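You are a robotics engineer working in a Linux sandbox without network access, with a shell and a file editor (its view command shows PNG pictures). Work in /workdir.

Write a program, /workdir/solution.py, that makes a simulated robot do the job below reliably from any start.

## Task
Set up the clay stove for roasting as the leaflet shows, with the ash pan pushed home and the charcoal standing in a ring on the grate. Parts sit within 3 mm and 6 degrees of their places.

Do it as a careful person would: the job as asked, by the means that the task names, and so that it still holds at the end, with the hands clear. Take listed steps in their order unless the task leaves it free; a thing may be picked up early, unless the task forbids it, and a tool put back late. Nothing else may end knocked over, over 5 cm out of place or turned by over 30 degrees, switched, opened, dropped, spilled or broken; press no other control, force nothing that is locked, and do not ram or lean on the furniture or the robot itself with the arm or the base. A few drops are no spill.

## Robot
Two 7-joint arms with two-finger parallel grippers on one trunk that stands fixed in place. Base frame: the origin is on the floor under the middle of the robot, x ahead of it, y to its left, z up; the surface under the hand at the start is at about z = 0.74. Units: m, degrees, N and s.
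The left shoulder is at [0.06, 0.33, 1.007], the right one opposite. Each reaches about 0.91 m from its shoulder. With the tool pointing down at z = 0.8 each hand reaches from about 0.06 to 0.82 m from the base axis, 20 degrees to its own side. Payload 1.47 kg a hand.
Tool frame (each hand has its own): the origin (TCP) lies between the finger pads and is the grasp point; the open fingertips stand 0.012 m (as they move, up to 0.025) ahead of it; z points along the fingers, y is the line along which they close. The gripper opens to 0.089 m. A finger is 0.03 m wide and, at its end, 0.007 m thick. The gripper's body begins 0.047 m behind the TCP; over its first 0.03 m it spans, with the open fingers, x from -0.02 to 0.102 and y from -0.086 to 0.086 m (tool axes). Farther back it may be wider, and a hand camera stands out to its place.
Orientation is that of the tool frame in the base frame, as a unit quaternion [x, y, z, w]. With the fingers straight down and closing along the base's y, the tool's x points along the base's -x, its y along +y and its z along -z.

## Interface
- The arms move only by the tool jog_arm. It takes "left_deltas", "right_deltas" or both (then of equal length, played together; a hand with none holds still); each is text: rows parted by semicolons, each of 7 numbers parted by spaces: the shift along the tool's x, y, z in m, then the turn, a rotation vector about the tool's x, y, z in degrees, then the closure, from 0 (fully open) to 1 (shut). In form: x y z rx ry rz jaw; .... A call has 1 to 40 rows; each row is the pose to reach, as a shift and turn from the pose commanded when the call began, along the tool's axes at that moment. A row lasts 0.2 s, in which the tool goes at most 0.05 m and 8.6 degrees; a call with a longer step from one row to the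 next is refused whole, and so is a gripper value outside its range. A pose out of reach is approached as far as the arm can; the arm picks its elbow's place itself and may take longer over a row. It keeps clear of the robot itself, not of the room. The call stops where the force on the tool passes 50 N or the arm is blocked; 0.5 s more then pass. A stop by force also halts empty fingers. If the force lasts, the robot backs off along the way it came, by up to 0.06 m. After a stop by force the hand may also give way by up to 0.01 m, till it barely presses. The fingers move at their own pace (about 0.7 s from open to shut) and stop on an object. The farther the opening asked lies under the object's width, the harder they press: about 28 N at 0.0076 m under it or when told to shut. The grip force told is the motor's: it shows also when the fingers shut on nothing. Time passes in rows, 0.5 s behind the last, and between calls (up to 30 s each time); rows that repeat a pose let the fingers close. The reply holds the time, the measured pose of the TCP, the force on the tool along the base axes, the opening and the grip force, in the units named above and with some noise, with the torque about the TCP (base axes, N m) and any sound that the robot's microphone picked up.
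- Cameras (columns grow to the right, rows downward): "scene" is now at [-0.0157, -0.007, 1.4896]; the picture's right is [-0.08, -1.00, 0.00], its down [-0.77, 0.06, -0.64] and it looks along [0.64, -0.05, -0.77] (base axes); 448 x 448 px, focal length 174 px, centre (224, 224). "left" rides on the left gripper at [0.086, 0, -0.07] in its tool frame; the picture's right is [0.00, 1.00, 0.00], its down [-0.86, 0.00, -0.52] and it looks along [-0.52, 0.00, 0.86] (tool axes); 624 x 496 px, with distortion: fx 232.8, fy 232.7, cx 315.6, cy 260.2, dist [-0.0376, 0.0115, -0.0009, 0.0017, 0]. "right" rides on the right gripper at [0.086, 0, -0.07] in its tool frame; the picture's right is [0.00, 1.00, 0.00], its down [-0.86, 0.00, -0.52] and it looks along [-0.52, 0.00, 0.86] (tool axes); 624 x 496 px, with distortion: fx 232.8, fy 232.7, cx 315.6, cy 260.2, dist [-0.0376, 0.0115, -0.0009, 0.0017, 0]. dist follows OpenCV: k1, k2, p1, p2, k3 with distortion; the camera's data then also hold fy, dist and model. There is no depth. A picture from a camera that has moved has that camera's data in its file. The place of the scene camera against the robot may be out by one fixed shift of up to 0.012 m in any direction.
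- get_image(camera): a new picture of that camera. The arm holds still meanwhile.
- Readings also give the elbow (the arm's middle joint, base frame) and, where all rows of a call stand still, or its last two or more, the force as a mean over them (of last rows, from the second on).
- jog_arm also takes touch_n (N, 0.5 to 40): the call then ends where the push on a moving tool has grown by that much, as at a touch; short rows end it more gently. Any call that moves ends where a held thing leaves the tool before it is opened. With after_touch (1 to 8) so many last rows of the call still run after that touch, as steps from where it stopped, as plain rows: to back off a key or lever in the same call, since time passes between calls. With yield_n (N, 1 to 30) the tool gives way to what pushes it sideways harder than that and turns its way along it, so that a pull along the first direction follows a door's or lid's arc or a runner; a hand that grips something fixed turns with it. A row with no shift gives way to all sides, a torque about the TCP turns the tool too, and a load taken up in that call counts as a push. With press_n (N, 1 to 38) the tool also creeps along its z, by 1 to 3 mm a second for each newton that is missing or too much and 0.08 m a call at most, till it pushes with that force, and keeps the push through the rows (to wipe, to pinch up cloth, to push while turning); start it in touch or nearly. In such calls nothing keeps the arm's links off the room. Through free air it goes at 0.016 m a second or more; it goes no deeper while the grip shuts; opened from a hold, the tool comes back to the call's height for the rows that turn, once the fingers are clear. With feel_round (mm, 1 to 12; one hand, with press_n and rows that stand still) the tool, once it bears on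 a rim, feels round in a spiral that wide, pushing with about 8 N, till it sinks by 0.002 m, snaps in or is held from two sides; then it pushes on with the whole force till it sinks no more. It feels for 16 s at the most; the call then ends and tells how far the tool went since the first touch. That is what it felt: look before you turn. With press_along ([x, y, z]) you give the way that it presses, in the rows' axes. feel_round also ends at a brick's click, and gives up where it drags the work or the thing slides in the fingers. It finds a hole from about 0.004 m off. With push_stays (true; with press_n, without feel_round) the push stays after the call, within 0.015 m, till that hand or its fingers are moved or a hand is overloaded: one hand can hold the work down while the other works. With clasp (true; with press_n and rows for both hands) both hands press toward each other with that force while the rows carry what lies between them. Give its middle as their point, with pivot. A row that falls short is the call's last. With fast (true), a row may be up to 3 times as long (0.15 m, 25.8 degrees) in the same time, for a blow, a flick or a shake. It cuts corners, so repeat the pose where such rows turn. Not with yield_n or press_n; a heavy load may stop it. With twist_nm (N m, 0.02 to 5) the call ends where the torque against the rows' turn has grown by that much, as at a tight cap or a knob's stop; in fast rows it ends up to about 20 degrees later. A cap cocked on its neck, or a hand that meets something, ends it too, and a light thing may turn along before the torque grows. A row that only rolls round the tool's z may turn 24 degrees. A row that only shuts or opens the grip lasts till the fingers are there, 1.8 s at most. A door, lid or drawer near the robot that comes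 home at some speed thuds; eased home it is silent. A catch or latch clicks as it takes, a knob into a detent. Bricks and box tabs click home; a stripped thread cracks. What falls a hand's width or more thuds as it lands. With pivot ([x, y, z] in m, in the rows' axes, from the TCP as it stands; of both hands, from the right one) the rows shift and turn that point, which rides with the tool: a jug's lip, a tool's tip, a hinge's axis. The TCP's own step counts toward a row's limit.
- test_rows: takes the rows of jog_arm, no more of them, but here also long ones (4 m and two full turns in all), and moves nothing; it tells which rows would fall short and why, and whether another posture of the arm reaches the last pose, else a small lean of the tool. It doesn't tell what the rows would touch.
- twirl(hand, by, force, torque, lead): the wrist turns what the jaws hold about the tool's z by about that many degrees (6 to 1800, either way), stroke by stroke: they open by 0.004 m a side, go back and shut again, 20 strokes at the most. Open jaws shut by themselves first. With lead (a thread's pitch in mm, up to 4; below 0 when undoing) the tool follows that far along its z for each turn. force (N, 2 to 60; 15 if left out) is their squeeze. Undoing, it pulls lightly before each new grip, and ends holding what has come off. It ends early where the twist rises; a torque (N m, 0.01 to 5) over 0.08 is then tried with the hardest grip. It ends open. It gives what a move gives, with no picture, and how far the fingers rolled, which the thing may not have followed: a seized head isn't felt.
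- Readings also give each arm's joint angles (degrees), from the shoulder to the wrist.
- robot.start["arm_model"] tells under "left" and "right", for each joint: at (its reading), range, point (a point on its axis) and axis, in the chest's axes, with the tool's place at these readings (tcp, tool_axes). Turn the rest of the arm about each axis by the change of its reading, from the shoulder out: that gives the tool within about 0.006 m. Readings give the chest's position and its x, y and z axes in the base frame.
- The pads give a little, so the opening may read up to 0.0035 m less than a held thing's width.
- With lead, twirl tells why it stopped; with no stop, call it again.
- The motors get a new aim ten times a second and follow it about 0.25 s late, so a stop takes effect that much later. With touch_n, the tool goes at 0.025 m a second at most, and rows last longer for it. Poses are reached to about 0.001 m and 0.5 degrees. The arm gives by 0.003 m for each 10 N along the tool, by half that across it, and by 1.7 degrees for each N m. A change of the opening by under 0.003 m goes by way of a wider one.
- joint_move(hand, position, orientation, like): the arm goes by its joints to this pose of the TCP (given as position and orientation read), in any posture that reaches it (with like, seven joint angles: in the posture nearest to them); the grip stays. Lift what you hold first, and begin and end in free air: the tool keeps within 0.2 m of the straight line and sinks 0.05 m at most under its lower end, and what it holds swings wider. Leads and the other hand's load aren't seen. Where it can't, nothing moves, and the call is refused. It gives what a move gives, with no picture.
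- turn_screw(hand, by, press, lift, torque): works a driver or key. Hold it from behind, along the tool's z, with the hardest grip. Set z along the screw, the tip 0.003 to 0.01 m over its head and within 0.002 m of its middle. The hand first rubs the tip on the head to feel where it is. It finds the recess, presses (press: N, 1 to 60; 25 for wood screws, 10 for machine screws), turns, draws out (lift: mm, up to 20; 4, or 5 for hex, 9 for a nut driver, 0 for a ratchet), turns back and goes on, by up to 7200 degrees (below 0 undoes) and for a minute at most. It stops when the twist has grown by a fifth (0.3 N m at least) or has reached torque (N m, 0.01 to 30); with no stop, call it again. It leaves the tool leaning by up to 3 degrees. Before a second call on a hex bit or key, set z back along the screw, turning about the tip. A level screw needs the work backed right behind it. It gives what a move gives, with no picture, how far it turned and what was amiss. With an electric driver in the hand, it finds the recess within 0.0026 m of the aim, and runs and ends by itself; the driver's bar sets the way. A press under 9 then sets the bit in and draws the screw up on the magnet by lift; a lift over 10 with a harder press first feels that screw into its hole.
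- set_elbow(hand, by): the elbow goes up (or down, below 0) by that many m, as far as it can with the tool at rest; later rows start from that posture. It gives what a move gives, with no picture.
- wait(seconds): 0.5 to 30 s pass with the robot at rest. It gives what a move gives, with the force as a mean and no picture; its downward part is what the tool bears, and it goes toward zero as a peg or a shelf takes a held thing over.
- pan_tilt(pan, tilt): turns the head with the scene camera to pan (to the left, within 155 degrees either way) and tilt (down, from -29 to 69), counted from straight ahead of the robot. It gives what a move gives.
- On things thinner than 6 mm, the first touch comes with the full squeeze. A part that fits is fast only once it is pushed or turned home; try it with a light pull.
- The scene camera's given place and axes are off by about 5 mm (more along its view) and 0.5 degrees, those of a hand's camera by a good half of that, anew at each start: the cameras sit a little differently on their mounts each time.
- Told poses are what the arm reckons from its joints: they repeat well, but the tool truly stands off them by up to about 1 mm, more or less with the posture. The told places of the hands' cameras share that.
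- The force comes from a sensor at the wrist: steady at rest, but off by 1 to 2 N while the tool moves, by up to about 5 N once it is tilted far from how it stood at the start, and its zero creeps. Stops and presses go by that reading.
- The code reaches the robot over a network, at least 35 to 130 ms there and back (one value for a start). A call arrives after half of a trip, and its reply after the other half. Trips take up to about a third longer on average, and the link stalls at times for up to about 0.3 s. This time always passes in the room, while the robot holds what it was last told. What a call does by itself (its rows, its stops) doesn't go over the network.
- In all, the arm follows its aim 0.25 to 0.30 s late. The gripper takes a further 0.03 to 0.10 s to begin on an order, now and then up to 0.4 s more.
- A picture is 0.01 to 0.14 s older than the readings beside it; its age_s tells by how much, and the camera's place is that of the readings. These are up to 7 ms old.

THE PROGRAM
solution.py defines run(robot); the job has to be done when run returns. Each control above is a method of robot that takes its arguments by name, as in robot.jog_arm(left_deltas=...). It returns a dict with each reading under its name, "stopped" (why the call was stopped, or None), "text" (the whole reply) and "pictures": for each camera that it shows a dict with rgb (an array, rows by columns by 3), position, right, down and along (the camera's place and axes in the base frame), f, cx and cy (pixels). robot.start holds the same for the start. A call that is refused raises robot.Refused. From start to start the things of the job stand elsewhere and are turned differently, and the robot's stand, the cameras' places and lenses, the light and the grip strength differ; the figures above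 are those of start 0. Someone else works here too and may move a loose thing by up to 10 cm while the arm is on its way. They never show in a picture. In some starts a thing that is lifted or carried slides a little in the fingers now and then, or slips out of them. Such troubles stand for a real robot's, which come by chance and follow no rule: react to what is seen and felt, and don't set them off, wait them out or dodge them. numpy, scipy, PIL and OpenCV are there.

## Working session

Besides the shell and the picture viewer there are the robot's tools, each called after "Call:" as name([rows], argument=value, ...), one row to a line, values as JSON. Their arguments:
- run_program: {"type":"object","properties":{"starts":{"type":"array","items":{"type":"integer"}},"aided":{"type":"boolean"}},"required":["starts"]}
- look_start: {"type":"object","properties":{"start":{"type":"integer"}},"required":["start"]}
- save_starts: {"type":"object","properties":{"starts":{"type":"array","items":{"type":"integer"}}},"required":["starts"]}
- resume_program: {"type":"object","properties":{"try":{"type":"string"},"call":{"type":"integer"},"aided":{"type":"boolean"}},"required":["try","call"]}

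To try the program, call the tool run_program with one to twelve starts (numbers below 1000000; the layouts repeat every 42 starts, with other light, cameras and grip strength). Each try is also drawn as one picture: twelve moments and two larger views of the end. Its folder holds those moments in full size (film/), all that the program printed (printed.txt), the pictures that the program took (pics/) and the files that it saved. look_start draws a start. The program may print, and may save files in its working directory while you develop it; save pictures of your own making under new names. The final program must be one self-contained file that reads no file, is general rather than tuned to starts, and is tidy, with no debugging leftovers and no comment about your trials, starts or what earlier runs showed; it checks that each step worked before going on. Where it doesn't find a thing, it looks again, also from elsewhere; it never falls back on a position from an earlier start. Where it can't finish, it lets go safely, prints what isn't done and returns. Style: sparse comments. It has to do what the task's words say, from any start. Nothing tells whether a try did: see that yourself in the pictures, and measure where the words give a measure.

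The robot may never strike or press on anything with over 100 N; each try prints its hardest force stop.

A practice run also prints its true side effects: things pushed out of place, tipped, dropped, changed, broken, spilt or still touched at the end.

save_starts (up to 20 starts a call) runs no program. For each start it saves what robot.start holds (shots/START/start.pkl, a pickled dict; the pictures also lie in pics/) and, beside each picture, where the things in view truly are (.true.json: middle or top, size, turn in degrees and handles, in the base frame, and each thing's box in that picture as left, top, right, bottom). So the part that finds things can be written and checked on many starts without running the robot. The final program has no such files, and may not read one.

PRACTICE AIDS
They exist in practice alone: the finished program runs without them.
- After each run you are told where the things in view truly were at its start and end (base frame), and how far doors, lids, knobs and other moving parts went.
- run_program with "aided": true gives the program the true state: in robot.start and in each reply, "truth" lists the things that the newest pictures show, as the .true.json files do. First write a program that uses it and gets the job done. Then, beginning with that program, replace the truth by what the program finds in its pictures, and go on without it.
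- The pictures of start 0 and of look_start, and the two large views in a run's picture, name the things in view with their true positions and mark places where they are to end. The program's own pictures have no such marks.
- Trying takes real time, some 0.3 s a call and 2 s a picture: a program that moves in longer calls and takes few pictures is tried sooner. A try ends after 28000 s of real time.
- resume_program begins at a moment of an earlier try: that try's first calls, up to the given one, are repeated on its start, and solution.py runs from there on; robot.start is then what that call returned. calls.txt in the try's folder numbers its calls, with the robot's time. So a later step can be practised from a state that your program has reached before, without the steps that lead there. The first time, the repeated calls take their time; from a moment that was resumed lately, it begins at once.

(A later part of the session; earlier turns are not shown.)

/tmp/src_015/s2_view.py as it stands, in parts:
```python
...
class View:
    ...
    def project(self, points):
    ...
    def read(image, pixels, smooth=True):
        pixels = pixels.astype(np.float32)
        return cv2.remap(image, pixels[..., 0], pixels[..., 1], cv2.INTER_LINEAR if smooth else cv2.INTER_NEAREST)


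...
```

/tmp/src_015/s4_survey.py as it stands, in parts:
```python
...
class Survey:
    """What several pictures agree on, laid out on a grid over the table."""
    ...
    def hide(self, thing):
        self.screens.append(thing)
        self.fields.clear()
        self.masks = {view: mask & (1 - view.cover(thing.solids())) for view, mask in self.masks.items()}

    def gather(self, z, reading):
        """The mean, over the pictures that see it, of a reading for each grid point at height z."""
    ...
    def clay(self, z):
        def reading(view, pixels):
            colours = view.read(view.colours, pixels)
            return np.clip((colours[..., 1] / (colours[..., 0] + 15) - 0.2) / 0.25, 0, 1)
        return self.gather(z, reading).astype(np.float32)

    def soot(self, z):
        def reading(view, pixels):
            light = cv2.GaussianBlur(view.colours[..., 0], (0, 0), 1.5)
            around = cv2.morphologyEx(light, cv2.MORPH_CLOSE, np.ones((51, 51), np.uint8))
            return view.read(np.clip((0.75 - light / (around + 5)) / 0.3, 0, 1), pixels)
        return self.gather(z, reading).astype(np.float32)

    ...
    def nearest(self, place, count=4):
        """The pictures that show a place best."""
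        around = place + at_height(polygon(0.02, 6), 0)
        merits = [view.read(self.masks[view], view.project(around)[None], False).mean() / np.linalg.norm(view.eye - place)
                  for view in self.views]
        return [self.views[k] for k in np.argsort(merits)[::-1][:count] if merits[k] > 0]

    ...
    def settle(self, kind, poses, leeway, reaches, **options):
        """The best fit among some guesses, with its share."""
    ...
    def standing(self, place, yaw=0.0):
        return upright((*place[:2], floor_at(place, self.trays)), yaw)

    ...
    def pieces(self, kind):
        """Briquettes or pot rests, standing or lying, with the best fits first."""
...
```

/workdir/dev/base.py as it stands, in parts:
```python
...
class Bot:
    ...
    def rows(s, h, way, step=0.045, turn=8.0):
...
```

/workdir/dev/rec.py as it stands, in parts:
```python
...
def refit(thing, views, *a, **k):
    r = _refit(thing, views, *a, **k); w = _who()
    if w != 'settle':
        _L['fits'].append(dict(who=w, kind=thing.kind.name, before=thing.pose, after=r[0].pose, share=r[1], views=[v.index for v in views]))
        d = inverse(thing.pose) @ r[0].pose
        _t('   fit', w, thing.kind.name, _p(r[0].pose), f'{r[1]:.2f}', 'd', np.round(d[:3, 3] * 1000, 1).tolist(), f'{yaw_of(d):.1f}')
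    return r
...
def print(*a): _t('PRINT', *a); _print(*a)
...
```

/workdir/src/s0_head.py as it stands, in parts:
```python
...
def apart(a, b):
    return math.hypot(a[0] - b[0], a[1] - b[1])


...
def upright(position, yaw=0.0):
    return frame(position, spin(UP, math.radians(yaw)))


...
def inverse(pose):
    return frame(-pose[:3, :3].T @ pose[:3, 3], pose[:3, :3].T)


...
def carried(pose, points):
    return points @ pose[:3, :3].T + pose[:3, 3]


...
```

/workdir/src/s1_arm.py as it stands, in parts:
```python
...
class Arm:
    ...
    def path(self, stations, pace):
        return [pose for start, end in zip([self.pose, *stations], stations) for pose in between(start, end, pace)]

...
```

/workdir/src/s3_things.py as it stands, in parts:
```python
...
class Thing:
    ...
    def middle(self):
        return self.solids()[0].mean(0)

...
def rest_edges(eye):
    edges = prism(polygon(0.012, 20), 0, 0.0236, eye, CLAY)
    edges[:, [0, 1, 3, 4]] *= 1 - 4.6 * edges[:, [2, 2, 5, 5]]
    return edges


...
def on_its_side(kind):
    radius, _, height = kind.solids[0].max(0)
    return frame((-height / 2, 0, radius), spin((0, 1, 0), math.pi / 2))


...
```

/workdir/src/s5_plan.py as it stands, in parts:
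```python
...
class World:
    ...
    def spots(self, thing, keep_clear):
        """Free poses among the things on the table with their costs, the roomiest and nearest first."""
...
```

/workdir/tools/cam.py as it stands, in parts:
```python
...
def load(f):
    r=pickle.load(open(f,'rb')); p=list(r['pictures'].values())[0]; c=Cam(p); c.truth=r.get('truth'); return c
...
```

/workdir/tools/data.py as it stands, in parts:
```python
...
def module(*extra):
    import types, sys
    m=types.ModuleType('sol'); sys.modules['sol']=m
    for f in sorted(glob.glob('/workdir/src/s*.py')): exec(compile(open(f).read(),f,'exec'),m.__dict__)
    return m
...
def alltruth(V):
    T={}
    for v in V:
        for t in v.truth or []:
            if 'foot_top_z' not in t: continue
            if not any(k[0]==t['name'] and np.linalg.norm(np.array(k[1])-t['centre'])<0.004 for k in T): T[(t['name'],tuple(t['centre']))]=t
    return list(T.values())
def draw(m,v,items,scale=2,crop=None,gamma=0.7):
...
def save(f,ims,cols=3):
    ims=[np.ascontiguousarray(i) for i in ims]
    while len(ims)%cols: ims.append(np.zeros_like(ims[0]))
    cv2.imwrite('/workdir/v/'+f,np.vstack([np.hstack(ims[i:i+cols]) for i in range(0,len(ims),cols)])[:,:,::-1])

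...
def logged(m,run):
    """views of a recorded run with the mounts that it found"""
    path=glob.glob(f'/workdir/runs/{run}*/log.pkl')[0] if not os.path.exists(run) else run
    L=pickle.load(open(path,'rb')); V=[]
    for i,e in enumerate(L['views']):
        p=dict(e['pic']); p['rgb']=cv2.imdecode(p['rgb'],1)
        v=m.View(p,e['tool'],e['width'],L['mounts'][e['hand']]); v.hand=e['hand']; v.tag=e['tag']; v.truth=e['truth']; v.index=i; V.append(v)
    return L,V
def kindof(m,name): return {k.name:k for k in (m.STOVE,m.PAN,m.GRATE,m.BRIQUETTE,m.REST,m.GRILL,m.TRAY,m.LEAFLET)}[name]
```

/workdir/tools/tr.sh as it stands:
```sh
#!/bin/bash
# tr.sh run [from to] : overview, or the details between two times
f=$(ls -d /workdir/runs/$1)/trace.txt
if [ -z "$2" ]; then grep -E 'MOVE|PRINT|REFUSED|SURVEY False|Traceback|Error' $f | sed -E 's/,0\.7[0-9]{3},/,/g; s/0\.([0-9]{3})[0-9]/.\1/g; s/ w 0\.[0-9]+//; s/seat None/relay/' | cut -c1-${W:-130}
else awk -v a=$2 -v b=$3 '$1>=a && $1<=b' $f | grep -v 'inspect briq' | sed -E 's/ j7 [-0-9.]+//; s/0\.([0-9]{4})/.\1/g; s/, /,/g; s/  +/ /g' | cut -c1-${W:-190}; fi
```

View /workdir/v/inv.png

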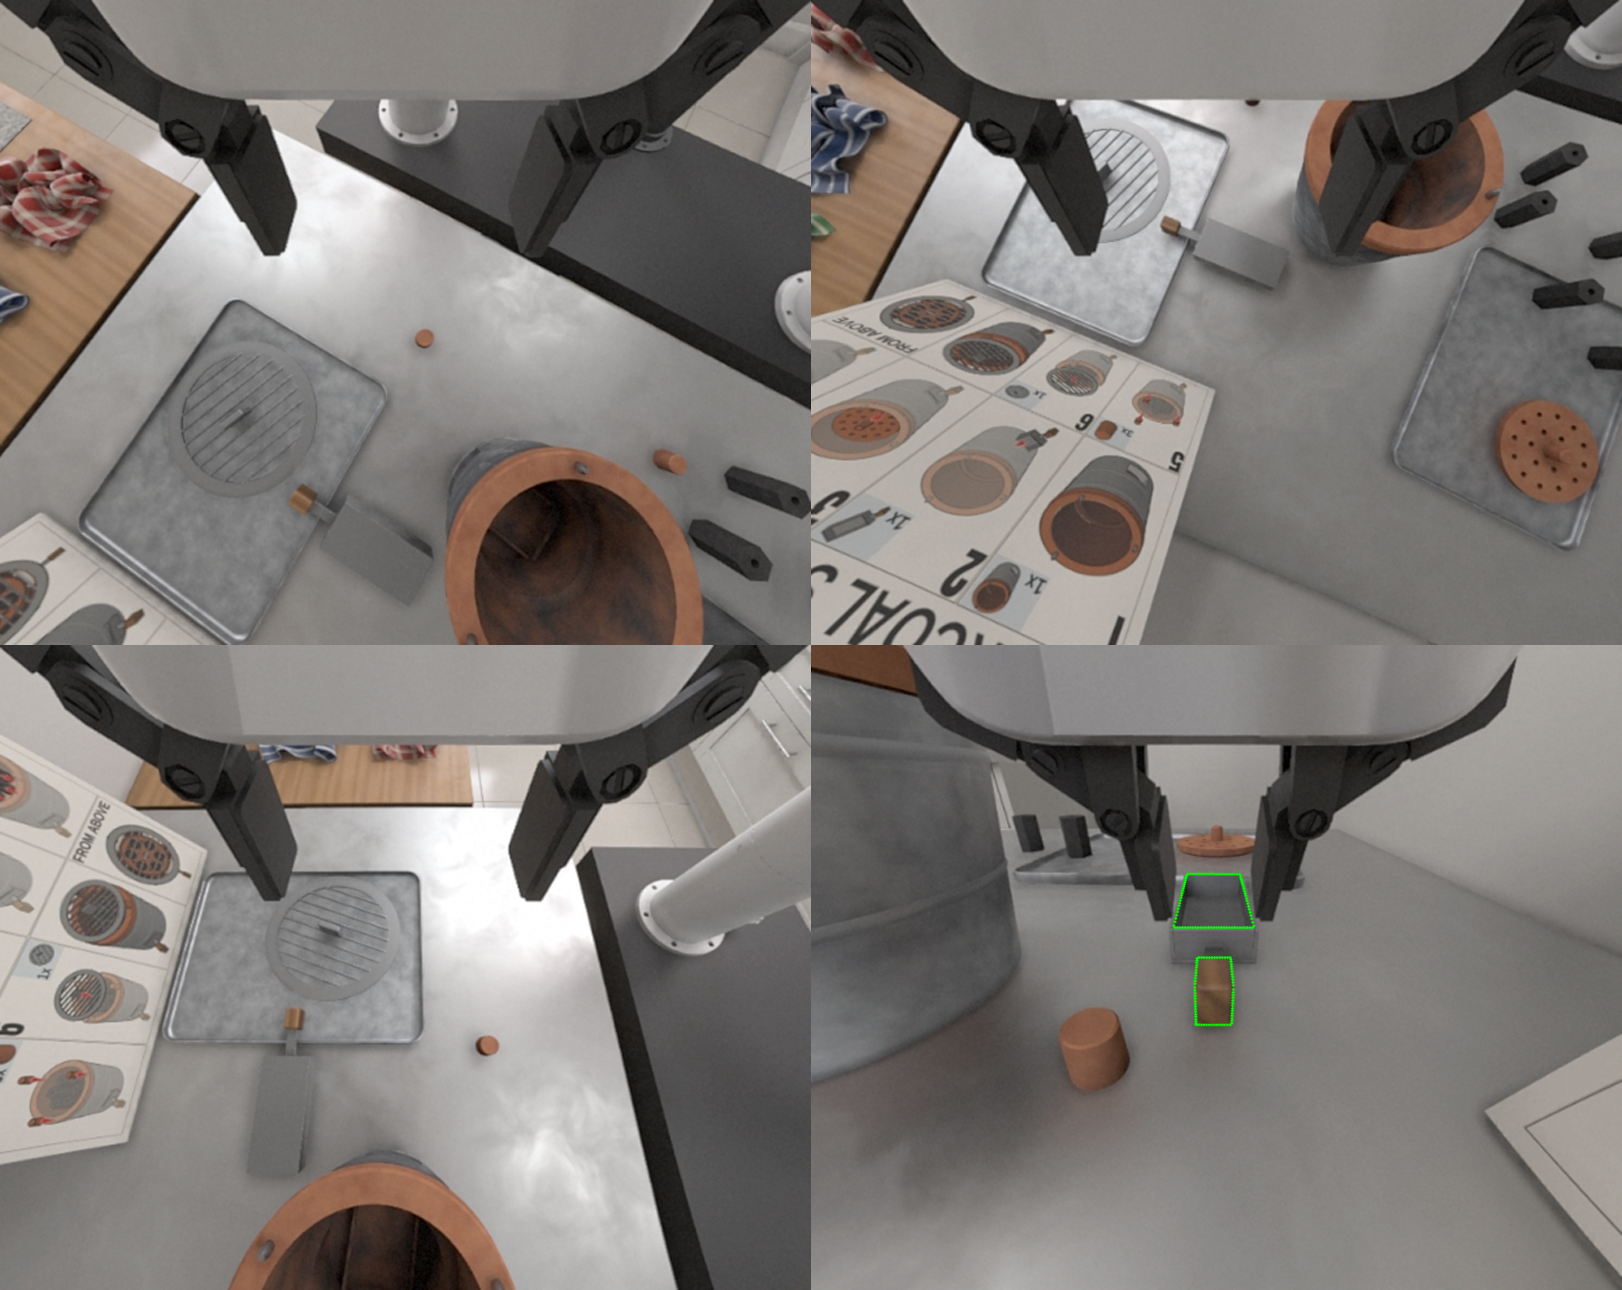

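```bash
cd /workdir; python - <<'E'
import pickle
L=pickle.load(open('runs/019_start10/log.pkl','rb'))
for i in (3,7,12,13,14,15,16,19,20,29,30,37,38):
    print(i,[(t['name'],t['centre'],t.get('tilt')) for t in L['views'][i]['truth'] if 'rest' in t['name'] or 'pan' in t['name']])
print([t for t in L['views'][20]['truth'] if 'pan' in t['name']])
E
grep SURVEY runs/019_start10/trace.txt | head -2; tail -5 runs/019_start10/printed.txt | cut -c1-600
```

```text
3 [('ash pan', [0.708, 0.271, 0.758], 0), ('pot rest', [0.341, 0.021, 0.752], 0), ('pot rest', [0.656, -0.008, 0.752], 0), ('pot rest', [0.374, -0.143, 0.752], 0)]
7 [('ash pan', [0.708, 0.271, 0.758], 0), ('pot rest', [0.341, 0.021, 0.752], 0), ('pot rest', [0.656, -0.008, 0.752], 0), ('pot rest', [0.374, -0.143, 0.752], 0)]
12 [('ash pan', [0.708, 0.271, 0.758], 0), ('pot rest', [0.355, 0.203, 0.752], 0), ('pot rest', [0.374, -0.143, 0.752], 0)]
13 [('ash pan', [0.705, 0.104, 0.753], 0), ('pot rest', [0.355, 0.203, 0.752], 0), ('pot rest', [0.656, -0.008, 0.752], 0), ('pot rest', [0.374, -0.143, 0.752], 0)]
14 [('ash pan', [0.705, 0.104, 0.753], 0), ('pot rest', [0.656, -0.008, 0.752], 0), ('pot rest', [0.374, -0.143, 0.752], 0)]
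15 [('ash pan', [0.618, -0.098, 0.756], 178), ('pot rest', [0.355, 0.203, 0.752], 0), ('pot rest', [0.626, -0.031, 0.752], 0), ('pot rest', [0.374, -0.143, 0.752], 0)]
16 [('ash pan', [0.618, -0.098, 0.756], 178), ('pot rest', [0.355, 0.203, 0.752], 0), ('pot rest', [0.626, -0.031, 0.752], 0), ('pot rest', [0.374, -0.143, 0.752], 0)]
19 [('ash pan', [0.618, -0.098, 0.756], 178), ('pot rest', [0.355, 0.203, 0.752], 0), ('pot rest', [0.374, -0.143, 0.752], 0)]
20 [('ash pan', [0.618, -0.098, 0.756], 178), ('pot rest', [0.355, 0.203, 0.752], 0), ('pot rest', [0.374, -0.143, 0.752], 0)]
29 [('ash pan', [0.618, -0.098, 0.756], 178), ('pot rest', [0.355, 0.203, 0.752], 0), ('pot rest', [0.374, -0.143, 0.752], 0)]
30 [('ash pan', [0.618, -0.098, 0.756], 178), ('pot rest', [0.355, 0.203, 0.752], 0), ('pot rest', [0.374, -0.143, 0.752], 0)]
37 [('ash pan', [0.618, -0.098, 0.756], 178), ('pot rest', [0.355, 0.203, 0.752], 0), ('pot rest', [0.374, -0.143, 0.752], 0)]
38 [('ash pan', [0.618, -0.098, 0.756], 178), ('pot rest', [0.355, 0.203, 0.752], 0), ('pot rest', [0.374, -0.143, 0.752], 0)]
[{'name': 'ash pan', 'centre': [0.618, -0.098, 0.756], 'size': [0.056, 0.178, 0.026], 'yaw': 179.0, 'tilt': 178, 'foot_top_z': [0.741, 0.772]}]
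  26.9 SURVEY True stov(0.499,0.050,-7) tray(0.622,-0.273,90) tray(0.646,0.361,86) leaf(0.880,-0.239,-90) ash (0.708,0.272,-94) grat(0.711,0.409,31) gril(0.583,-0.297,159) pot (0.656,-0.006,1) pot (0.342,0.020,1) pot L(0.375,-0.157,-89) briq(0.331,0.296,8) briq(0.588,0.575,9) briq(0.508,0.358,-13) briq(0.560,0.451,24) briq(0.411,0.279,27) briq(0.404,0.422,-3)
 181.9 SURVEY False stov(0.499,0.050,-8) tray(0.622,-0.272,90) tray(0.646,0.361,85) leaf(0.880,-0.239,-90) grat(0.711,0.409,31) gril(0.583,-0.297,159) pot (0.354,0.205,-1) pot (0.374,-0.141,-1) pot L(0.617,-0.162,-90) briq(0.329,0.299,15) briq(0.411,0.279,30) briq(0.508,0.359,33) briq(0.561,0.455,23) briq(0.403,0.424,16) briq(0.588,0.575,9)
Looking again, as a thing slipped out of the right hand.
Not in place: 1 ash pan, 1 grate, 6 briquette, 3 pot rest, 1 grill
```

```bash
cd /workdir; for f in runs/01[3-9]*/trace.txt; do grep -H SURVEY $f | grep -oE '^[^:]*: *[0-9.]+ SURVEY (True|False)|(pot |briq|ash )LI?\([^)]*\)' | tr '\n' ' ' | sed -E 's#runs/##g; s#/trace.txt: *# #g; s/ SURVEY//g' | sed -E 's/ (01[0-9]_start)/\n\1/g' | grep -E 'L|False'; done | grep -v 015_start37 | cut -c1-150 | head -40
```

```text
013_start2 610.1 True pot L(0.482,-0.148,165) 
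015_start13 280.9 True briqL(0.559,-0.841,3)
015_start41 25.4 False
015_start41 166.2 True briqL(0.496,-0.098,128) briqL(0.598,-0.751,106)
015_start5 667.5 False
015_start5 704.9 False
015_start5 815.9 False
019_start10 26.9 True pot L(0.375,-0.157,-89)
019_start10 181.9 False pot L(0.617,-0.162,-90)
019_start10 223.5 False pot L(0.616,-0.161,92)
019_start10 264.9 False pot L(0.616,-0.161,92) 
019_start14 26.2 False
019_start14 69.8 False
019_start14 178.5 False
019_start14 249.5 True pot L(0.404,-0.343,-104)
019_start14 646.4 False
019_start14 691.3 True pot L(0.404,-0.343,-99)
019_start7 542.3 True briqL(0.444,0.088,135) 
```

```bash
cd /workdir; W=110 bash tools/tr.sh 019_start14; grep SURVEY runs/019_start14/trace.txt | sed -E 's/0\.([0-9]{3})/.\1/g; s/tray\([^)]*\) //g; s/leaf\([^)]*\) //g' | cut -c1-330;  python - <<'E'
import pickle
L=pickle.load(open('/workdir/runs/019_start14/log.pkl','rb'))
for i in (2,3,6,7):
    print(i,[(t['name'],t['centre'],t.get('tilt')) for t in L['views'][i]['truth'] if 'rest' in t['name']])
E
```

```text
  26.2 SURVEY False stov(0.568,-0.018,-54) tray(0.620,-0.372,-0) tray(0.621,0.277,91) leaf(0.861,-0.330,-89) a
  69.8 SURVEY False stov(0.568,-0.021,-55) tray(0.621,0.277,91) tray(0.621,-0.373,-0) leaf(0.863,-0.331,-88) a
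 106.4 MOVE stove  left (.568,-.020,-54.0) -> (.545,-.015,-24.0) relay pitch 0 cost 0.0 2.7s
 145.0 MOVE ash pan  left (.690,.192,-89.5) -> (.355,-.179,90.0) relay pitch 0 cost 3.9 1.5s
 157.6 PRINT Looking again, as the ash pan is not where it was.
 178.5 SURVEY False stov(0.540,-0.014,-25) tray(0.620,-0.370,-0) tray(0.621,0.277,91) leaf(0.861,-0.330,-89) a
 249.5 MOVE ash pan  left (.639,.236,-89.9) -> (.330,.045,0.0) relay pitch 0 cost 4.1 2.1s
 310.3 MOVE ash pan  right (.330,.045,0.0) -> (.522,-.058,-23.7) seat 0 pitch 28 cost 0.7 1.7s
 373.7 MOVE grate  left (.706,.340,30.3) -> (.542,-.011,.815,156.4) seat 1 pitch 0 cost 0.2 0.2s
 421.0 MOVE briquette  left (.495,.182,6.2) -> (.509,-.037,.828,36.5) seat 6 pitch 0 cost 0.7 0.2s
 451.9 MOVE briquette  right (.747,-.011,45.5) -> (.575,.011,.828,96.5) seat 3 pitch 15 cost 2.1 0.1s
 486.7 MOVE briquette  left (.517,.252,13.3) -> (.545,-.055,.828,36.2) seat 7 pitch 0 cost 1.5 0.2s
 524.4 MOVE briquette  right (.318,.221,22.7) -> (.504,.002,.828,156.4) seat 5 pitch 0 cost 2.7 0.2s
 561.3 MOVE briquette  left (.572,.353,17.9) -> (.538,.025,.828,96.3) seat 4 pitch 0 cost 1.6 0.1s
 598.7 MOVE briquette  left (.607,.464,6.7) -> (.579,-.029,.828,-23.5) seat 2 pitch 0 cost 1.6 0.1s
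 616.2 PRINT Looking again, as a thing slipped out of the left hand.
 646.4 SURVEY False stov(0.541,-0.012,-24) tray(0.620,-0.371,-0) tray(0.621,0.277,91) leaf(0.861,-0.330,-89) g
 734.0 MOVE briquette  left (.607,.464,62.0) -> (.578,-.027,.828,-143.5) seat 2 pitch 0 cost 1.6 0.1s
 784.8 MOVE pot rest  right (.535,-.235,-1.4) -> (.576,.067,.890,-23.5) seat 8 pitch 15 cost 1.1 0.4s
 823.4 MOVE pot rest  right (.402,-.352,0.1) -> (.593,-.085,.890,156.2) seat 10 pitch 0 cost 0.1 0.2s
 859.5 MOVE pot rest  right (.680,-.504,-2.8) -> (.453,-.023,.890,-143.8) seat 9 pitch 15 cost 0.4 0.1s
 894.3 MOVE grill  right (.642,-.354,88.6) -> (.542,-.015,.914,156.1) seat 11 pitch 0 cost 0.0 0.0s
 930.2 PRINT The stove is set up.
  26.2 SURVEY False stov(.568,-.018,-54) ash (.691,.194,-90) grat(.706,.340,30) gril(.643,-.354,89) pot (.678,-.507,1) briq(.517,.252,8) briq(.573,.354,18) briq(.608,.464,4) briq(.317,.221,12) briq(.493,.183,7) briq(.752,-.011,50)
  69.8 SURVEY False stov(.568,-.021,-55) ash (.691,.193,-90) grat(.706,.340,30) gril(.643,-.354,89) pot (.681,-.504,-4) pot (.536,-.236,-1) briq(.318,.222,23) briq(.518,.252,13) briq(.496,.182,8) briq(.573,.354,20) briq(.605,.465,7) briq(.751,-.011,40)
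 106.4 SURVEY True stov(.569,-.020,-54) ash (.691,.193,-89) grat(.707,.340,30) gril(.642,-.354,89) pot (.681,-.504,-4) pot (.537,-.237,3) pot (.404,-.356,-1) briq(.319,.222,21) briq(.573,.354,20) briq(.496,.183,5) briq(.608,.464,6) briq(.518,.252,13) briq(.748,-.012,48)
 178.5 SURVEY False stov(.540,-.014,-25) ash (.639,.237,-90) grat(.706,.340,30) gril(.643,-.354,89) pot (.678,-.507,-2) briq(.517,.252,8) briq(.607,.463,3) briq(.317,.220,12) briq(.493,.182,7) briq(.571,.354,30)
 215.1 SURVEY True stov(.542,-.013,-25) ash (.639,.236,-90) grat(.706,.340,30) gril(.642,-.354,89) pot (.681,-.504,0) pot (.402,-.353,0) pot (.535,-.235,-1) briq(.319,.222,21) briq(.572,.354,18) briq(.517,.252,13) briq(.496,.182,9) briq(.605,.465,8) briq(.749,-.012,-2)
 249.5 SURVEY True stov(.542,-.013,-24) ash (.639,.236,-90) grat(.707,.340,30) gril(.642,-.354,89) pot (.681,-.504,-3) pot (.535,-.235,-1) pot L(.404,-.343,-104) briq(.572,.354,18) briq(.495,.183,6) briq(.608,.464,7) briq(.518,.253,13) briq(.319,.222,23) briq(.748,-.012,46)
 646.4 SURVEY False stov(.541,-.012,-24) gril(.642,-.354,90) pot (.679,-.508,-0) briq(.606,.464,6)
 691.3 SURVEY True stov(.541,-.012,-24) gril(.643,-.354,89) pot (.681,-.504,-5) pot L(.404,-.343,-99) pot (.535,-.236,-1) briq(.605,.466,8)
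 734.0 SURVEY True stov(.541,-.011,-24) gril(.642,-.354,89) pot (.681,-.504,-3) pot (.535,-.236,-1) pot (.402,-.353,0) briq(.608,.464,62)
2 [('pot rest', [0.681, -0.508, 0.757], 0), ('pot rest', [0.403, -0.356, 0.752], 0), ('pot rest', [0.537, -0.235, 0.757], 0)]
3 [('pot rest', [0.681, -0.508, 0.757], 0), ('pot rest', [0.403, -0.356, 0.752], 0), ('pot rest', [0.537, -0.235, 0.757], 0)]
6 [('pot rest', [0.681, -0.508, 0.757], 0), ('pot rest', [0.403, -0.356, 0.752], 0), ('pot rest', [0.537, -0.235, 0.757], 0)]
7 [('pot rest', [0.681, -0.508, 0.757], 0), ('pot rest', [0.403, -0.356, 0.752], 0), ('pot rest', [0.537, -0.235, 0.757], 0)]
```

```bash
cd /workdir; cat > /tmp/rs.py <<'E'
import sys; sys.path.insert(0,'/workdir/tools')
from data import *
m=module()
ims=[]
for run,idx,place in (('019_start14',range(0,10),(0.403,-0.356,.74)),('019_start10',range(0,10),(0.374,-0.143,.74))):
    L,V=logged(m,run); S=m.Survey([V[i] for i in idx])
    w=L['moves'][0]['world']
    S.trays=[m.Thing(m.TRAY,p) for n,p in w if n=='tray']
    for n,p in w:
        if n in('stove','leaflet'): S.hide(m.Thing(kindof(m,n),p))
    print(run,S.spots(S.clay(m.TABLE + 0.015), (0, 0.009), (0.021, 0.03), 10).round(3).tolist())
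    print([(t.place.round(3).tolist(),t.lying,round(s,2)) for t,s in S.pieces(m.REST)])
    th=m.Thing(m.REST,m.upright(place)); vs=S.nearest(th.middle(),4)
    for v in vs:
        f,s=m.refit(th,[v],m.LOOSE,(6,3,2),S.screens); print('  view',v.index,(f.place-th.place).round(4),round(s,2))
        c=v.project(th.middle())
        ims.append(draw(m,v,[(m.rest_edges(m.carried(m.inverse(th.pose),v.eye)),th.pose,(0,255,0))],7,(c[0],c[1],25),1.0))
save('rs.png',ims,4)
E
python /tmp/rs.py
```

```text
019_start14 [[0.538, -0.234], [0.403, -0.357], [0.613, 0.195], [0.679, -0.507], [0.361, -0.66], [0.778, -0.804], [0.727, 0.393], [0.688, 0.393], [0.751, 0.306], [0.718, 0.285]]
[([0.626, 0.192, 0.757], True, 0.63), ([0.678, -0.507, 0.745], False, 0.63), ([0.536, -0.236, 0.745], False, 0.56), ([0.4, -0.355, 0.74], False, 0.52), ([0.769, -0.81, 0.752], True, 0.45), ([0.729, 0.29, 0.757], True, 0.4), ([0.755, 0.318, 0.757], True, 0.36), ([0.698, 0.395, 0.757], True, 0.3), ([0.365, -0.666, 0.74], False, 0.28), ([0.734, 0.38, 0.757], True, 0.28)]
  view 1 [ 0.0026 -0.0007  0.    ] 0.9
  view 6 [-0.0026  0.0008  0.    ] 0.57
  view 9 [-0.0007  0.0033  0.    ] 1.0
  view 8 [-0.0032 -0.0003  0.    ] 0.65
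019_start10 [[0.34, 0.021], [0.655, -0.006], [0.634, 0.276], [0.373, -0.141], [0.766, 0.399], [0.976, -0.558], [0.655, 0.42], [0.766, 0.417], [0.724, 0.354], [0.706, 0.465]]
[([0.656, -0.006, 0.74], False, 0.89), ([0.342, 0.02, 0.74], False, 0.75), ([0.375, -0.157, 0.752], True, 0.71), ([0.644, 0.281, 0.757], True, 0.7), ([0.982, -0.566, 0.752], True, 0.5), ([0.715, 0.458, 0.757], True, 0.35), ([0.721, 0.372, 0.757], True, 0.34), ([0.674, 0.418, 0.757], True, 0.34), ([0.771, 0.423, 0.757], True, 0.29), ([0.762, 0.395, 0.745], False, 0.27)]
  view 6 [-0.0005  0.0013  0.    ] 1.0
  view 1 [-0.0003 -0.0022  0.    ] 0.83
  view 2 [0.0001 0.003  0.    ] 1.0
  view 0 [ 0.0006 -0.0025  0.    ] 1.0
```

```bash
cd /workdir; cat > tools/surveys.py <<'E'
"""surveys(m): the logged first rounds of surveys, with stove, leaflet and trays in place"""
import sys,re; sys.path.insert(0,'/workdir/tools')
from data import *
def rounds(run):
    lines=open(f'/workdir/runs/{run}/trace.txt').read().split('\n'); out=[]; cur=[]; moves=0; more=False
    for l in lines:
        g=re.search(r'view (\d+) \w survey',l)
        if g: cur.append(int(g.group(1)))
        if ' MOVE' in l: moves+=1
        if ' SURVEY' in l:
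            if len(cur)>=8 and not more: out.append((cur,moves))
            more='False' in l; cur=[]
        if 'MOVE' in l: more=False
    return out
def surveys(m,pattern='01[3-9]*',first=True):
    for path in sorted(glob.glob(f'/workdir/runs/{pattern}/log.pkl')):
        run=path.split('/')[-2]
        if run[:3] in('014','016','017','018') or run in('015_start37',): continue
        R=rounds(run)
        if run in('015_start18','019_start60'): R=R[:2]
        if not R: continue
        L,V=logged(m,path)
        for idx,k in R[:1] if first else R:
            if k>=len(L['moves']): continue
            w=L['moves'][k]['world']; S=m.Survey([V[i] for i in idx])
            S.trays=[m.Thing(m.TRAY,p) for n,p in w if n=='tray']
            for n,p in w:
                if n in('stove','leaflet'): S.hide(m.Thing(kindof(m,n),p))
            yield run,k,S,alltruth([V[i] for i in idx]),w
        del L,V
E
cat > /tmp/ev.py <<'E'
import sys; sys.path.insert(0,'/workdir/tools')
from surveys import *
m=module(); rows=[]
def each(S,th):
    vs=S.nearest(th.middle(),4); sh=[m.refit(th,[v],(0.002,0.002,0,0,0,0),(3,2),S.screens)[1] for v in vs]
    return sh
for run,k,S,T,w in surveys(m,sys.argv[1],False):
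    for kind,name in((m.REST,'pot rest'),(m.BRIQUETTE,'briquette')):
        places=S.spots(S.soot(m.TABLE + 0.024), (0, 0.014), (0.034, 0.045), 16) if kind is m.BRIQUETTE else S.spots(S.clay(m.TABLE + 0.015), (0, 0.009), (0.021, 0.03), 10)
        for place in places:
            a,sa=S.settle(kind,[S.standing(place, yaw) for yaw in np.arange(0, kind.period, 20)],m.LOOSE,(6,3,2))
            b,sb=S.settle(kind,[S.standing(place, yaw) @ m.on_its_side(kind) for yaw in range(0, 360 if kind is m.REST else 180, 30)],m.LOOSE,(6,3,2))
            near=[t for t in T if m.apart(t['centre'],place)<0.02 and name in t['name'] and t['centre'][2]<0.8]
            other=[t['name'] for t in T if m.apart(t['centre'],place)<0.09 and name not in t['name'] and t['name'] in('ash pan','grate','stove')]
            rows.append((run,k,name,place,('L' if near[0]['tilt']>40 else 'S') if near else 'other' if other else 'no',sa,sb,each(S,a),each(S,b)))
pickle.dump(rows,open(f'/tmp/ev{sys.argv[2]}.pkl','wb'))
E
(OMP_NUM_THREADS=1 python /tmp/ev.py '01[35]*' a & OMP_NUM_THREADS=1 python /tmp/ev.py '019*' b; wait) 2>&1 | tail
```

```text
(no output)
```

```bash
cd /workdir; cat > /tmp/ev2.py <<'E'
import pickle,numpy as np
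R=pickle.load(open('/tmp/eva.pkl','rb'))+pickle.load(open('/tmp/evb.pkl','rb'))
mean=lambda x: np.mean(x) if len(x) else 0
q=lambda x: np.round(np.percentile(x,[0,2,10,50,90,98,100]),2) if len(x) else ''
for name in('pot rest','briquette'):
    for c in('S','L','no','other'):
        r=[x for x in R if x[2]==name and x[4]==c]; print(name,c,len(r))
        if not r: continue
        if c in 'SL':
            i=0 if c=='S' else 1
            print('   joint',q([x[5+i] for x in r]),'margin',q([x[5+i]-x[6-i] for x in r]))
            print('   each ',q([mean(x[7+i]) for x in r]),'margin',q([mean(x[7+i])-mean(x[8-i]) for x in r]))
        else:
            print('   joint',q([max(x[5],x[6]) for x in r])); print('   each ',q([max(mean(x[7]),mean(x[8])) for x in r]))
            for x in sorted(r,key=lambda x:-max(mean(x[7]),mean(x[8])))[:5]: print('      ',x[0],x[1],x[3].round(3),np.round([x[5],x[6],mean(x[7]),mean(x[8])],2),len(x[7]))
E
python /tmp/ev2.py
```

```text
pot rest S 193
   joint [0.51 0.55 0.66 0.85 0.97 1.   1.  ] margin [-0.09 -0.03  0.04  0.2   0.31  0.36  0.39]
   each  [0.4  0.46 0.75 0.93 1.   1.   1.  ] margin [-0.04  0.1   0.14  0.25  0.34  0.4   0.45]
pot rest L 1
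   joint [0.91 0.91 0.91 0.91 0.91 0.91 0.91] margin [0.3 0.3 0.3 0.3 0.3 0.3 0.3]
   each  [0.95 0.95 0.95 0.95 0.95 0.95 0.95] margin [0.33 0.33 0.33 0.33 0.33 0.33 0.33]
pot rest no 401
   joint [0.13 0.22 0.25 0.32 0.51 0.56 0.58]
   each  [0.09 0.14 0.23 0.33 0.5  0.56 0.58]
       013_start9 3 [ 0.778 -0.744] [0.5  0.5  0.5  0.58] 1
       019_start79 4 [ 0.832 -0.816] [0.32 0.58 0.39 0.58] 1
       013_start1 16 [ 0.781 -0.849] [0.54 0.5  0.56 0.51] 1
       015_start15 0 [ 0.973 -0.51 ] [0.32 0.56 0.28 0.56] 1
       015_start41 2 [ 0.832 -0.714] [0.23 0.56 0.27 0.56] 1
pot rest other 85
   joint [0.27 0.31 0.34 0.62 0.75 0.81 0.88]
   each  [0.18 0.24 0.31 0.6  0.75 0.83 0.85]
       015_start5 4 [0.277 0.681] [0.45 0.88 0.39 0.85] 1
       019_start15 0 [ 0.517 -0.03 ] [0.48 0.76 0.55 0.83] 4
       019_start14 2 [0.565 0.24 ] [0.64 0.8  0.61 0.83] 4
       015_start15 0 [ 0.517 -0.03 ] [0.56 0.81 0.59 0.83] 4
       019_start79 0 [0.685 0.177] [0.6  0.81 0.64 0.82] 4
briquette S 322
   joint [0.57 0.62 0.75 0.89 0.99 1.   1.  ] margin [0.11 0.25 0.34 0.47 0.61 0.64 0.69]
   each  [0.72 0.75 0.91 1.   1.   1.   1.  ] margin [0.17 0.32 0.45 0.55 0.64 0.7  0.76]
briquette L 2
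   joint [0.73 0.74 0.76 0.85 0.94 0.96 0.97] margin [0.47 0.47 0.5  0.6  0.71 0.73 0.73]
   each  [0.79 0.8  0.81 0.89 0.97 0.99 0.99] margin [0.5  0.5  0.52 0.63 0.73 0.75 0.75]
briquette no 653
   joint [0.13 0.17 0.27 0.38 0.51 0.6  0.7 ]
   each  [0.12 0.17 0.25 0.39 0.55 0.64 0.73]
       015_start41 14 [ 0.595 -0.726] [0.41 0.63 0.43 0.73] 2
       015_start13 6 [ 0.592 -0.831] [0.44 0.69 0.41 0.69] 1
       015_start24 3 [ 0.592 -0.834] [0.45 0.55 0.45 0.68] 1
       015_start13 14 [ 0.592 -0.831] [0.43 0.63 0.46 0.68] 1
       019_start79 17 [ 0.595 -0.831] [0.52 0.66 0.53 0.67] 1
briquette other 111
   joint [0.23 0.24 0.3  0.37 0.43 0.48 0.6 ]
   each  [0.13 0.23 0.3  0.38 0.46 0.54 0.66]
       015_start24 6 [ 0.367 -0.279] [0.23 0.6  0.21 0.66] 4
       015_start24 6 [ 0.37  -0.366] [0.21 0.42 0.2  0.55] 4
       019_start6 0 [0.709 0.183] [0.39 0.47 0.36 0.54] 4
       013_start2 3 [ 0.385 -0.006] [0.26 0.4  0.26 0.53] 4
       015_start41 0 [0.808 0.033] [0.19 0.42 0.24 0.52] 4
```

```bash
cd /workdir; cat >> /tmp/ev2.py <<'E'
for x in sorted([x for x in R if x[2]=='pot rest' and x[4]=='S'],key=lambda x:mean(x[7]))[:12]: print(x[0],x[1],x[3].round(3),np.round([x[5],x[6]],2),np.round(x[7],2),np.round(x[8],2))
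E
python /tmp/ev2.py | tail -12; sed -n 1,40p tools/mock.py; python - <<'E'
import pickle,numpy as np
D=pickle.load(open('/workdir/dev/layouts.pkl','rb'))
print(type(D),len(D)); k=list(D)[0] if isinstance(D,dict) else 0; print(D[k][:3] if isinstance(D[k],list) else D[k])
E
```

```text
019_start7 3 [ 0.532 -0.159] [0.81 0.59] [0.95 0.64 0.   0.  ] [0.54 0.59 0.   0.  ]
019_start7 9 [ 0.532 -0.159] [0.87 0.6 ] [1.   0.64 0.   0.  ] [0.42 0.48 0.  ]
015_start34 4 [ 0.472 -0.123] [0.83 0.63] [1.   0.65 0.   0.  ] [0.57 0.51 0.   0.  ]
019_start14 2 [ 0.535 -0.237] [0.57 0.66] [1.   0.73 0.   0.  ] [0.43 0.87 0.   0.  ]
019_start14 11 [ 0.538 -0.234] [0.62 0.62] [0.95 0.89 0.   0.  ] [0.52 0.67 0.   0.  ]
013_start9 5 [ 0.502 -0.159] [0.85 0.66] [1.  0.9 0.  0. ] [0.54 0.82 0.   0.  ]
013_start9 3 [ 0.502 -0.159] [0.87 0.65] [0.95 1.   0.   0.  ] [0.54 0.73 0.   0.  ]
013_start9 7 [ 0.502 -0.159] [0.85 0.61] [1. 1. 0. 0.] [0.6  0.77 0.   0.  ]
015_start40 10 [ 0.571 -0.561] [0.97 0.68] [1. 1. 0. 0.] [0.59 0.62 0.   0.  ]
019_start14 2 [ 0.535 -0.237] [0.51 0.52] [0.91 0.52 0.76 0.  ] [0.6  0.46 0.46 0.  ]
019_start14 11 [ 0.538 -0.234] [0.55 0.53] [0.86 0.56 0.8  0.  ] [0.56 0.52 0.71 0.  ]
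019_start14 11 [ 0.403 -0.357] [0.55 0.59] [0.52 1.   0.65 0.5 ] [0.7  1.   0.46 0.67]
import sys; sys.path.insert(0,'/workdir/tools')
from data import *
import time,types,math
m=module()
L=pickle.load(open('/workdir/dev/layouts.pkl','rb'))
KINDS={'clay stove':m.STOVE,'ash pan':m.PAN,'clay grate':m.GRATE,'charcoal briquette':m.BRIQUETTE,'pot rest':m.REST,'round grill':m.GRILL,'charcoal tray':m.TRAY,'grill tray':m.TRAY}
st=pickle.load(open('/workdir/shots/0/start.pkl','rb')); rb=types.SimpleNamespace(start=st)
def build(k,rng=None):
    W=m.World([m.Arm(rb,'left'),m.Arm(rb,'right')])
    for t in L[k]:
        if t['name'] not in KINDS: continue
        th=m.Thing(KINDS[t['name']],tpose(m,t))
        if th.kind is m.STOVE: W.stove=th
        elif th.kind is m.TRAY: W.fixtures.append(th)
        else: W.loose.append(th)
        if t['name']=='grill tray': W.fixtures.append(m.Thing(m.LEAFLET,m.upright((0.875 if t['centre'][0]<.644 else .925,t['centre'][1]+.02,.74),-90)))
    for kind,n in((m.BRIQUETTE,6),(m.REST,3)):
        while sum(t.kind is kind for t in W.loose)<n:
            for d in np.arange(.18,.3,.01):
                th=m.Thing(kind,m.upright(W.stove.place+d*m.heading(m.bearing(W.stove.place)),0))
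                if m.gaps(th.solids()[0]+(0,0,.004),m.Scene(W.things()).bulks).min()>.005: break
            W.loose.append(th)
    return W
def pitch(P): return round(math.degrees(math.acos(min(1,-P[2,2]))))
def play(W,verbose=False):
    out=[]; s0=W.stove; worst=0
    for i in range(40):
        if not W.vacant(): break
        t=time.time(); mv=W.next_move(); worst=max(worst,time.time()-t)
        if mv is None: out.append('STUCK-'+W.vacant()[0].kind.name); break
        c={m.STOVE:'S',m.PAN:'P',m.GRATE:'G',m.BRIQUETTE:'B',m.REST:'R',m.GRILL:'L'}[mv.thing.kind]
        p=pitch(mv.thing.pose@mv.grip.pose)
        out.append((c if mv.seat or c=='S' else '~'+c.lower())+mv.arm.name[0]+(str(p) if p else ''))
        if verbose: print(out[-1],np.round(mv.thing.place[:2],3),round(mv.thing.yaw),'->',np.round(mv.goal[:2,3],3),round(m.yaw_of(mv.goal)),round(mv.cost,1),round(time.time()-t,1))
        if c=='S': W.stove=m.Thing(m.STOVE,m.blend(W.stove.pose,mv.goal,.96)); continue
        W.loose.remove(min(W.loose,key=lambda t:m.apart(t.middle(),mv.thing.middle())))
        if mv.seat: W.seated.add(mv.seat)
        else: W.loose.append(m.Thing(mv.thing.kind,mv.goal))
    return f"{m.apart(s0.place,W.stove.place)*100:.0f}cm {m.wrap(W.stove.yaw-s0.yaw):.0f}d {worst:.0f}s "+' '.join(out)
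if __name__=='__main__':
<class 'dict'> 42
[{'name': 'clay stove', 'centre': [0.625, -0.083, 0.821], 'size': [0.198, 0.198, 0.162], 'yaw': -90.0, 'tilt': 0, 'foot_top_z': [0.74, 0.902], 'box': [134, 263, 253, 373]}, {'name': 'ash pan', 'centre': [0.67, 0.133, 0.758], 'size': [0.056, 0.178, 0.026], 'yaw': -93.0, 'tilt': 0, 'foot_top_z': [0.745, 0.771], 'box': [297, 278, 323, 341]}, {'name': 'clay grate', 'centre': [0.694, 0.26, 0.762], 'size': [0.128, 0.128, 0.034], 'yaw': -93.0, 'tilt': 0, 'foot_top_z': [0.745, 0.779], 'box': [335, 295, 388, 336]}]
```

```bash
cd /workdir; python - <<'E'
import pickle,numpy as np
D=pickle.load(open('/workdir/dev/layouts.pkl','rb'))
rows=[]
for k,T in sorted(D.items()):
    g=[t for t in T if t['name']=='grill tray'][0]['centre']; c=[t for t in T if t['name']=='charcoal tray'][0]['centre']
    P=np.array([t['centre'] for t in T if t['name'] in('pot rest','charcoal briquette','ash pan','clay grate','round grill')])
    rows.append((g[1],c[1],P[:,1].min(),P[:,1].max(),P[:,1].min()-g[1],P[:,1].max()-c[1],P[:,0].min(),P[:,0].max()))
R=np.array(rows); print(R.min(0).round(3)); print(R.max(0).round(3))
print({t['name'] for T in D.values() for t in T})
E
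cat > /tmp/ortho.py <<'E'
import sys; sys.path.insert(0,'/workdir/tools')
from surveys import *
m=module(); ims=[]
for pat in('015_start13','015_start41','019_start79','019_start14','015_start5','013_start9'):
  for run,k,S,T,w in surveys(m,pat):
    S.GRID=np.stack(np.meshgrid(np.arange(0.0, 1.3, .004), np.arange(-1.1, 1.1, .004), indexing='ij'), -1)
    im=np.dstack([S.gather(.74,lambda v,p:v.read(v.rgb,p)[...,c])/np.maximum(S.gather(.74,lambda v,p:np.ones(p.shape[:2])),1e-3) for c in range(3)]).clip(0,255).astype(np.uint8)
    im=np.ascontiguousarray(im)
    for y in np.arange(-1,1.01,.2): im[:8,int((y+1.1)/.004)]=(255,0,0)
    for x in np.arange(0,1.21,.2): im[int(x/.004),:8]=(255,0,0)
    ims.append(im[::-1,::-1])
save('or.png',ims,2)
E
python /tmp/ortho.py
```

```text
Traceback (most recent call last):
  File "<stdin>", line 5, in <module>
IndexError: list index out of range
```

View /workdir/v/or.png

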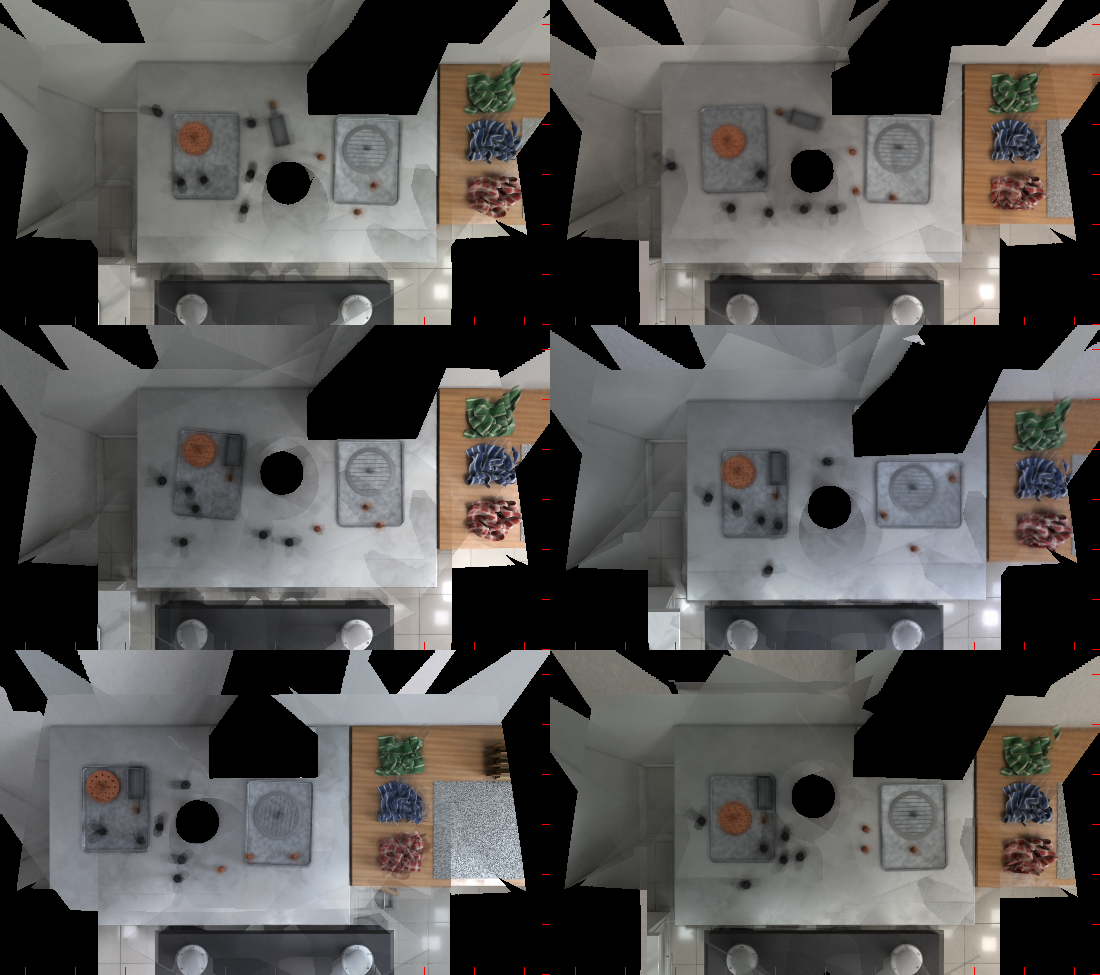

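```bash
cd /workdir; cat > /tmp/ev3.py <<'E'
import pickle,numpy as np,glob
R=pickle.load(open('/tmp/eva.pkl','rb'))+pickle.load(open('/tmp/evb.pkl','rb'))
mid={}
for run in {x[0] for x in R}:
    w=pickle.load(open(f'/workdir/runs/{run}/log.pkl','rb'))['moves'][0]['world']; t=[p[1,3] for n,p in w if n=='tray']; mid[run]=np.mean(t)
    if len(t)!=2: print(run,t)
mean=lambda x: sum(x)/max(1,np.count_nonzero(x))
q=lambda x: np.round(np.percentile(x,[0,2,10,50,90,98,100]),2) if len(x) else ''
R=[x for x in R if abs(x[3][1]-mid[x[0]])<0.61]
for name in('pot rest','briquette'):
    for c in('S','L','no','other'):
        r=[x for x in R if x[2]==name and x[4]==c]; print(name,c,len(r))
        if not r: continue
        if c in 'SL':
            i=0 if c=='S' else 1
            print('   each ',q([mean(x[7+i]) for x in r]),'margin',q([mean(x[7+i])-mean(x[8-i]) for x in r]))
        else:
            print('   each ',q([max(mean(x[7]),mean(x[8])) for x in r]))
            for x in sorted(r,key=lambda x:-max(mean(x[7]),mean(x[8])))[:4]: print('      ',x[0],x[1],x[3].round(3),np.round([x[5],x[6],mean(x[7]),mean(x[8])],2),len(x[7]))
E
python /tmp/ev3.py
```

```text
pot rest S 193
   each  [0.67 0.74 0.81 0.93 1.   1.   1.  ] margin [-0.04  0.1   0.15  0.26  0.35  0.41  0.45]
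pot rest L 1
   each  [0.95 0.95 0.95 0.95 0.95 0.95 0.95] margin [0.33 0.33 0.33 0.33 0.33 0.33 0.33]
pot rest no 243
   each  [0.2  0.22 0.27 0.33 0.42 0.52 0.56]
       015_start41 0 [ 1.021 -0.561] [0.31 0.56 0.33 0.56] 1
       019_start16 0 [ 0.973 -0.513] [0.32 0.57 0.34 0.54] 1
       019_start16 2 [ 0.976 -0.513] [0.33 0.57 0.34 0.53] 1
       019_start10 3 [ 0.976 -0.561] [0.24 0.52 0.25 0.52] 1
pot rest other 85
   each  [0.27 0.29 0.36 0.64 0.76 0.83 0.85]
       015_start5 4 [0.277 0.681] [0.45 0.88 0.39 0.85] 1
       019_start15 0 [ 0.517 -0.03 ] [0.48 0.76 0.55 0.83] 4
       019_start14 2 [0.565 0.24 ] [0.64 0.8  0.61 0.83] 4
       015_start15 0 [ 0.517 -0.03 ] [0.56 0.81 0.59 0.83] 4
briquette S 322
   each  [0.72 0.85 0.93 1.   1.   1.   1.  ] margin [0.21 0.39 0.45 0.55 0.64 0.7  0.76]
briquette L 2
   each  [0.79 0.8  0.81 0.89 0.97 0.99 0.99] margin [0.5  0.5  0.52 0.63 0.73 0.75 0.75]
briquette no 411
   each  [0.14 0.18 0.25 0.37 0.55 0.59 0.64]
       019_start7 9 [ 0.193 -0.123] [0.27 0.44 0.27 0.64] 4
       019_start14 2 [ 0.178 -0.105] [0.24 0.45 0.29 0.62] 4
       019_start14 11 [0.178 0.147] [0.22 0.53 0.25 0.62] 4
       013_start1 0 [ 0.643 -0.459] [0.39 0.56 0.39 0.61] 4
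briquette other 111
   each  [0.22 0.27 0.3  0.38 0.47 0.55 0.66]
       015_start24 6 [ 0.367 -0.279] [0.23 0.6  0.21 0.66] 4
       019_start6 9 [ 0.559 -0.147] [0.31 0.48 0.27 0.56] 3
       015_start24 6 [ 0.37  -0.366] [0.21 0.42 0.2  0.55] 4
       019_start6 0 [0.709 0.183] [0.39 0.47 0.36 0.54] 4
```

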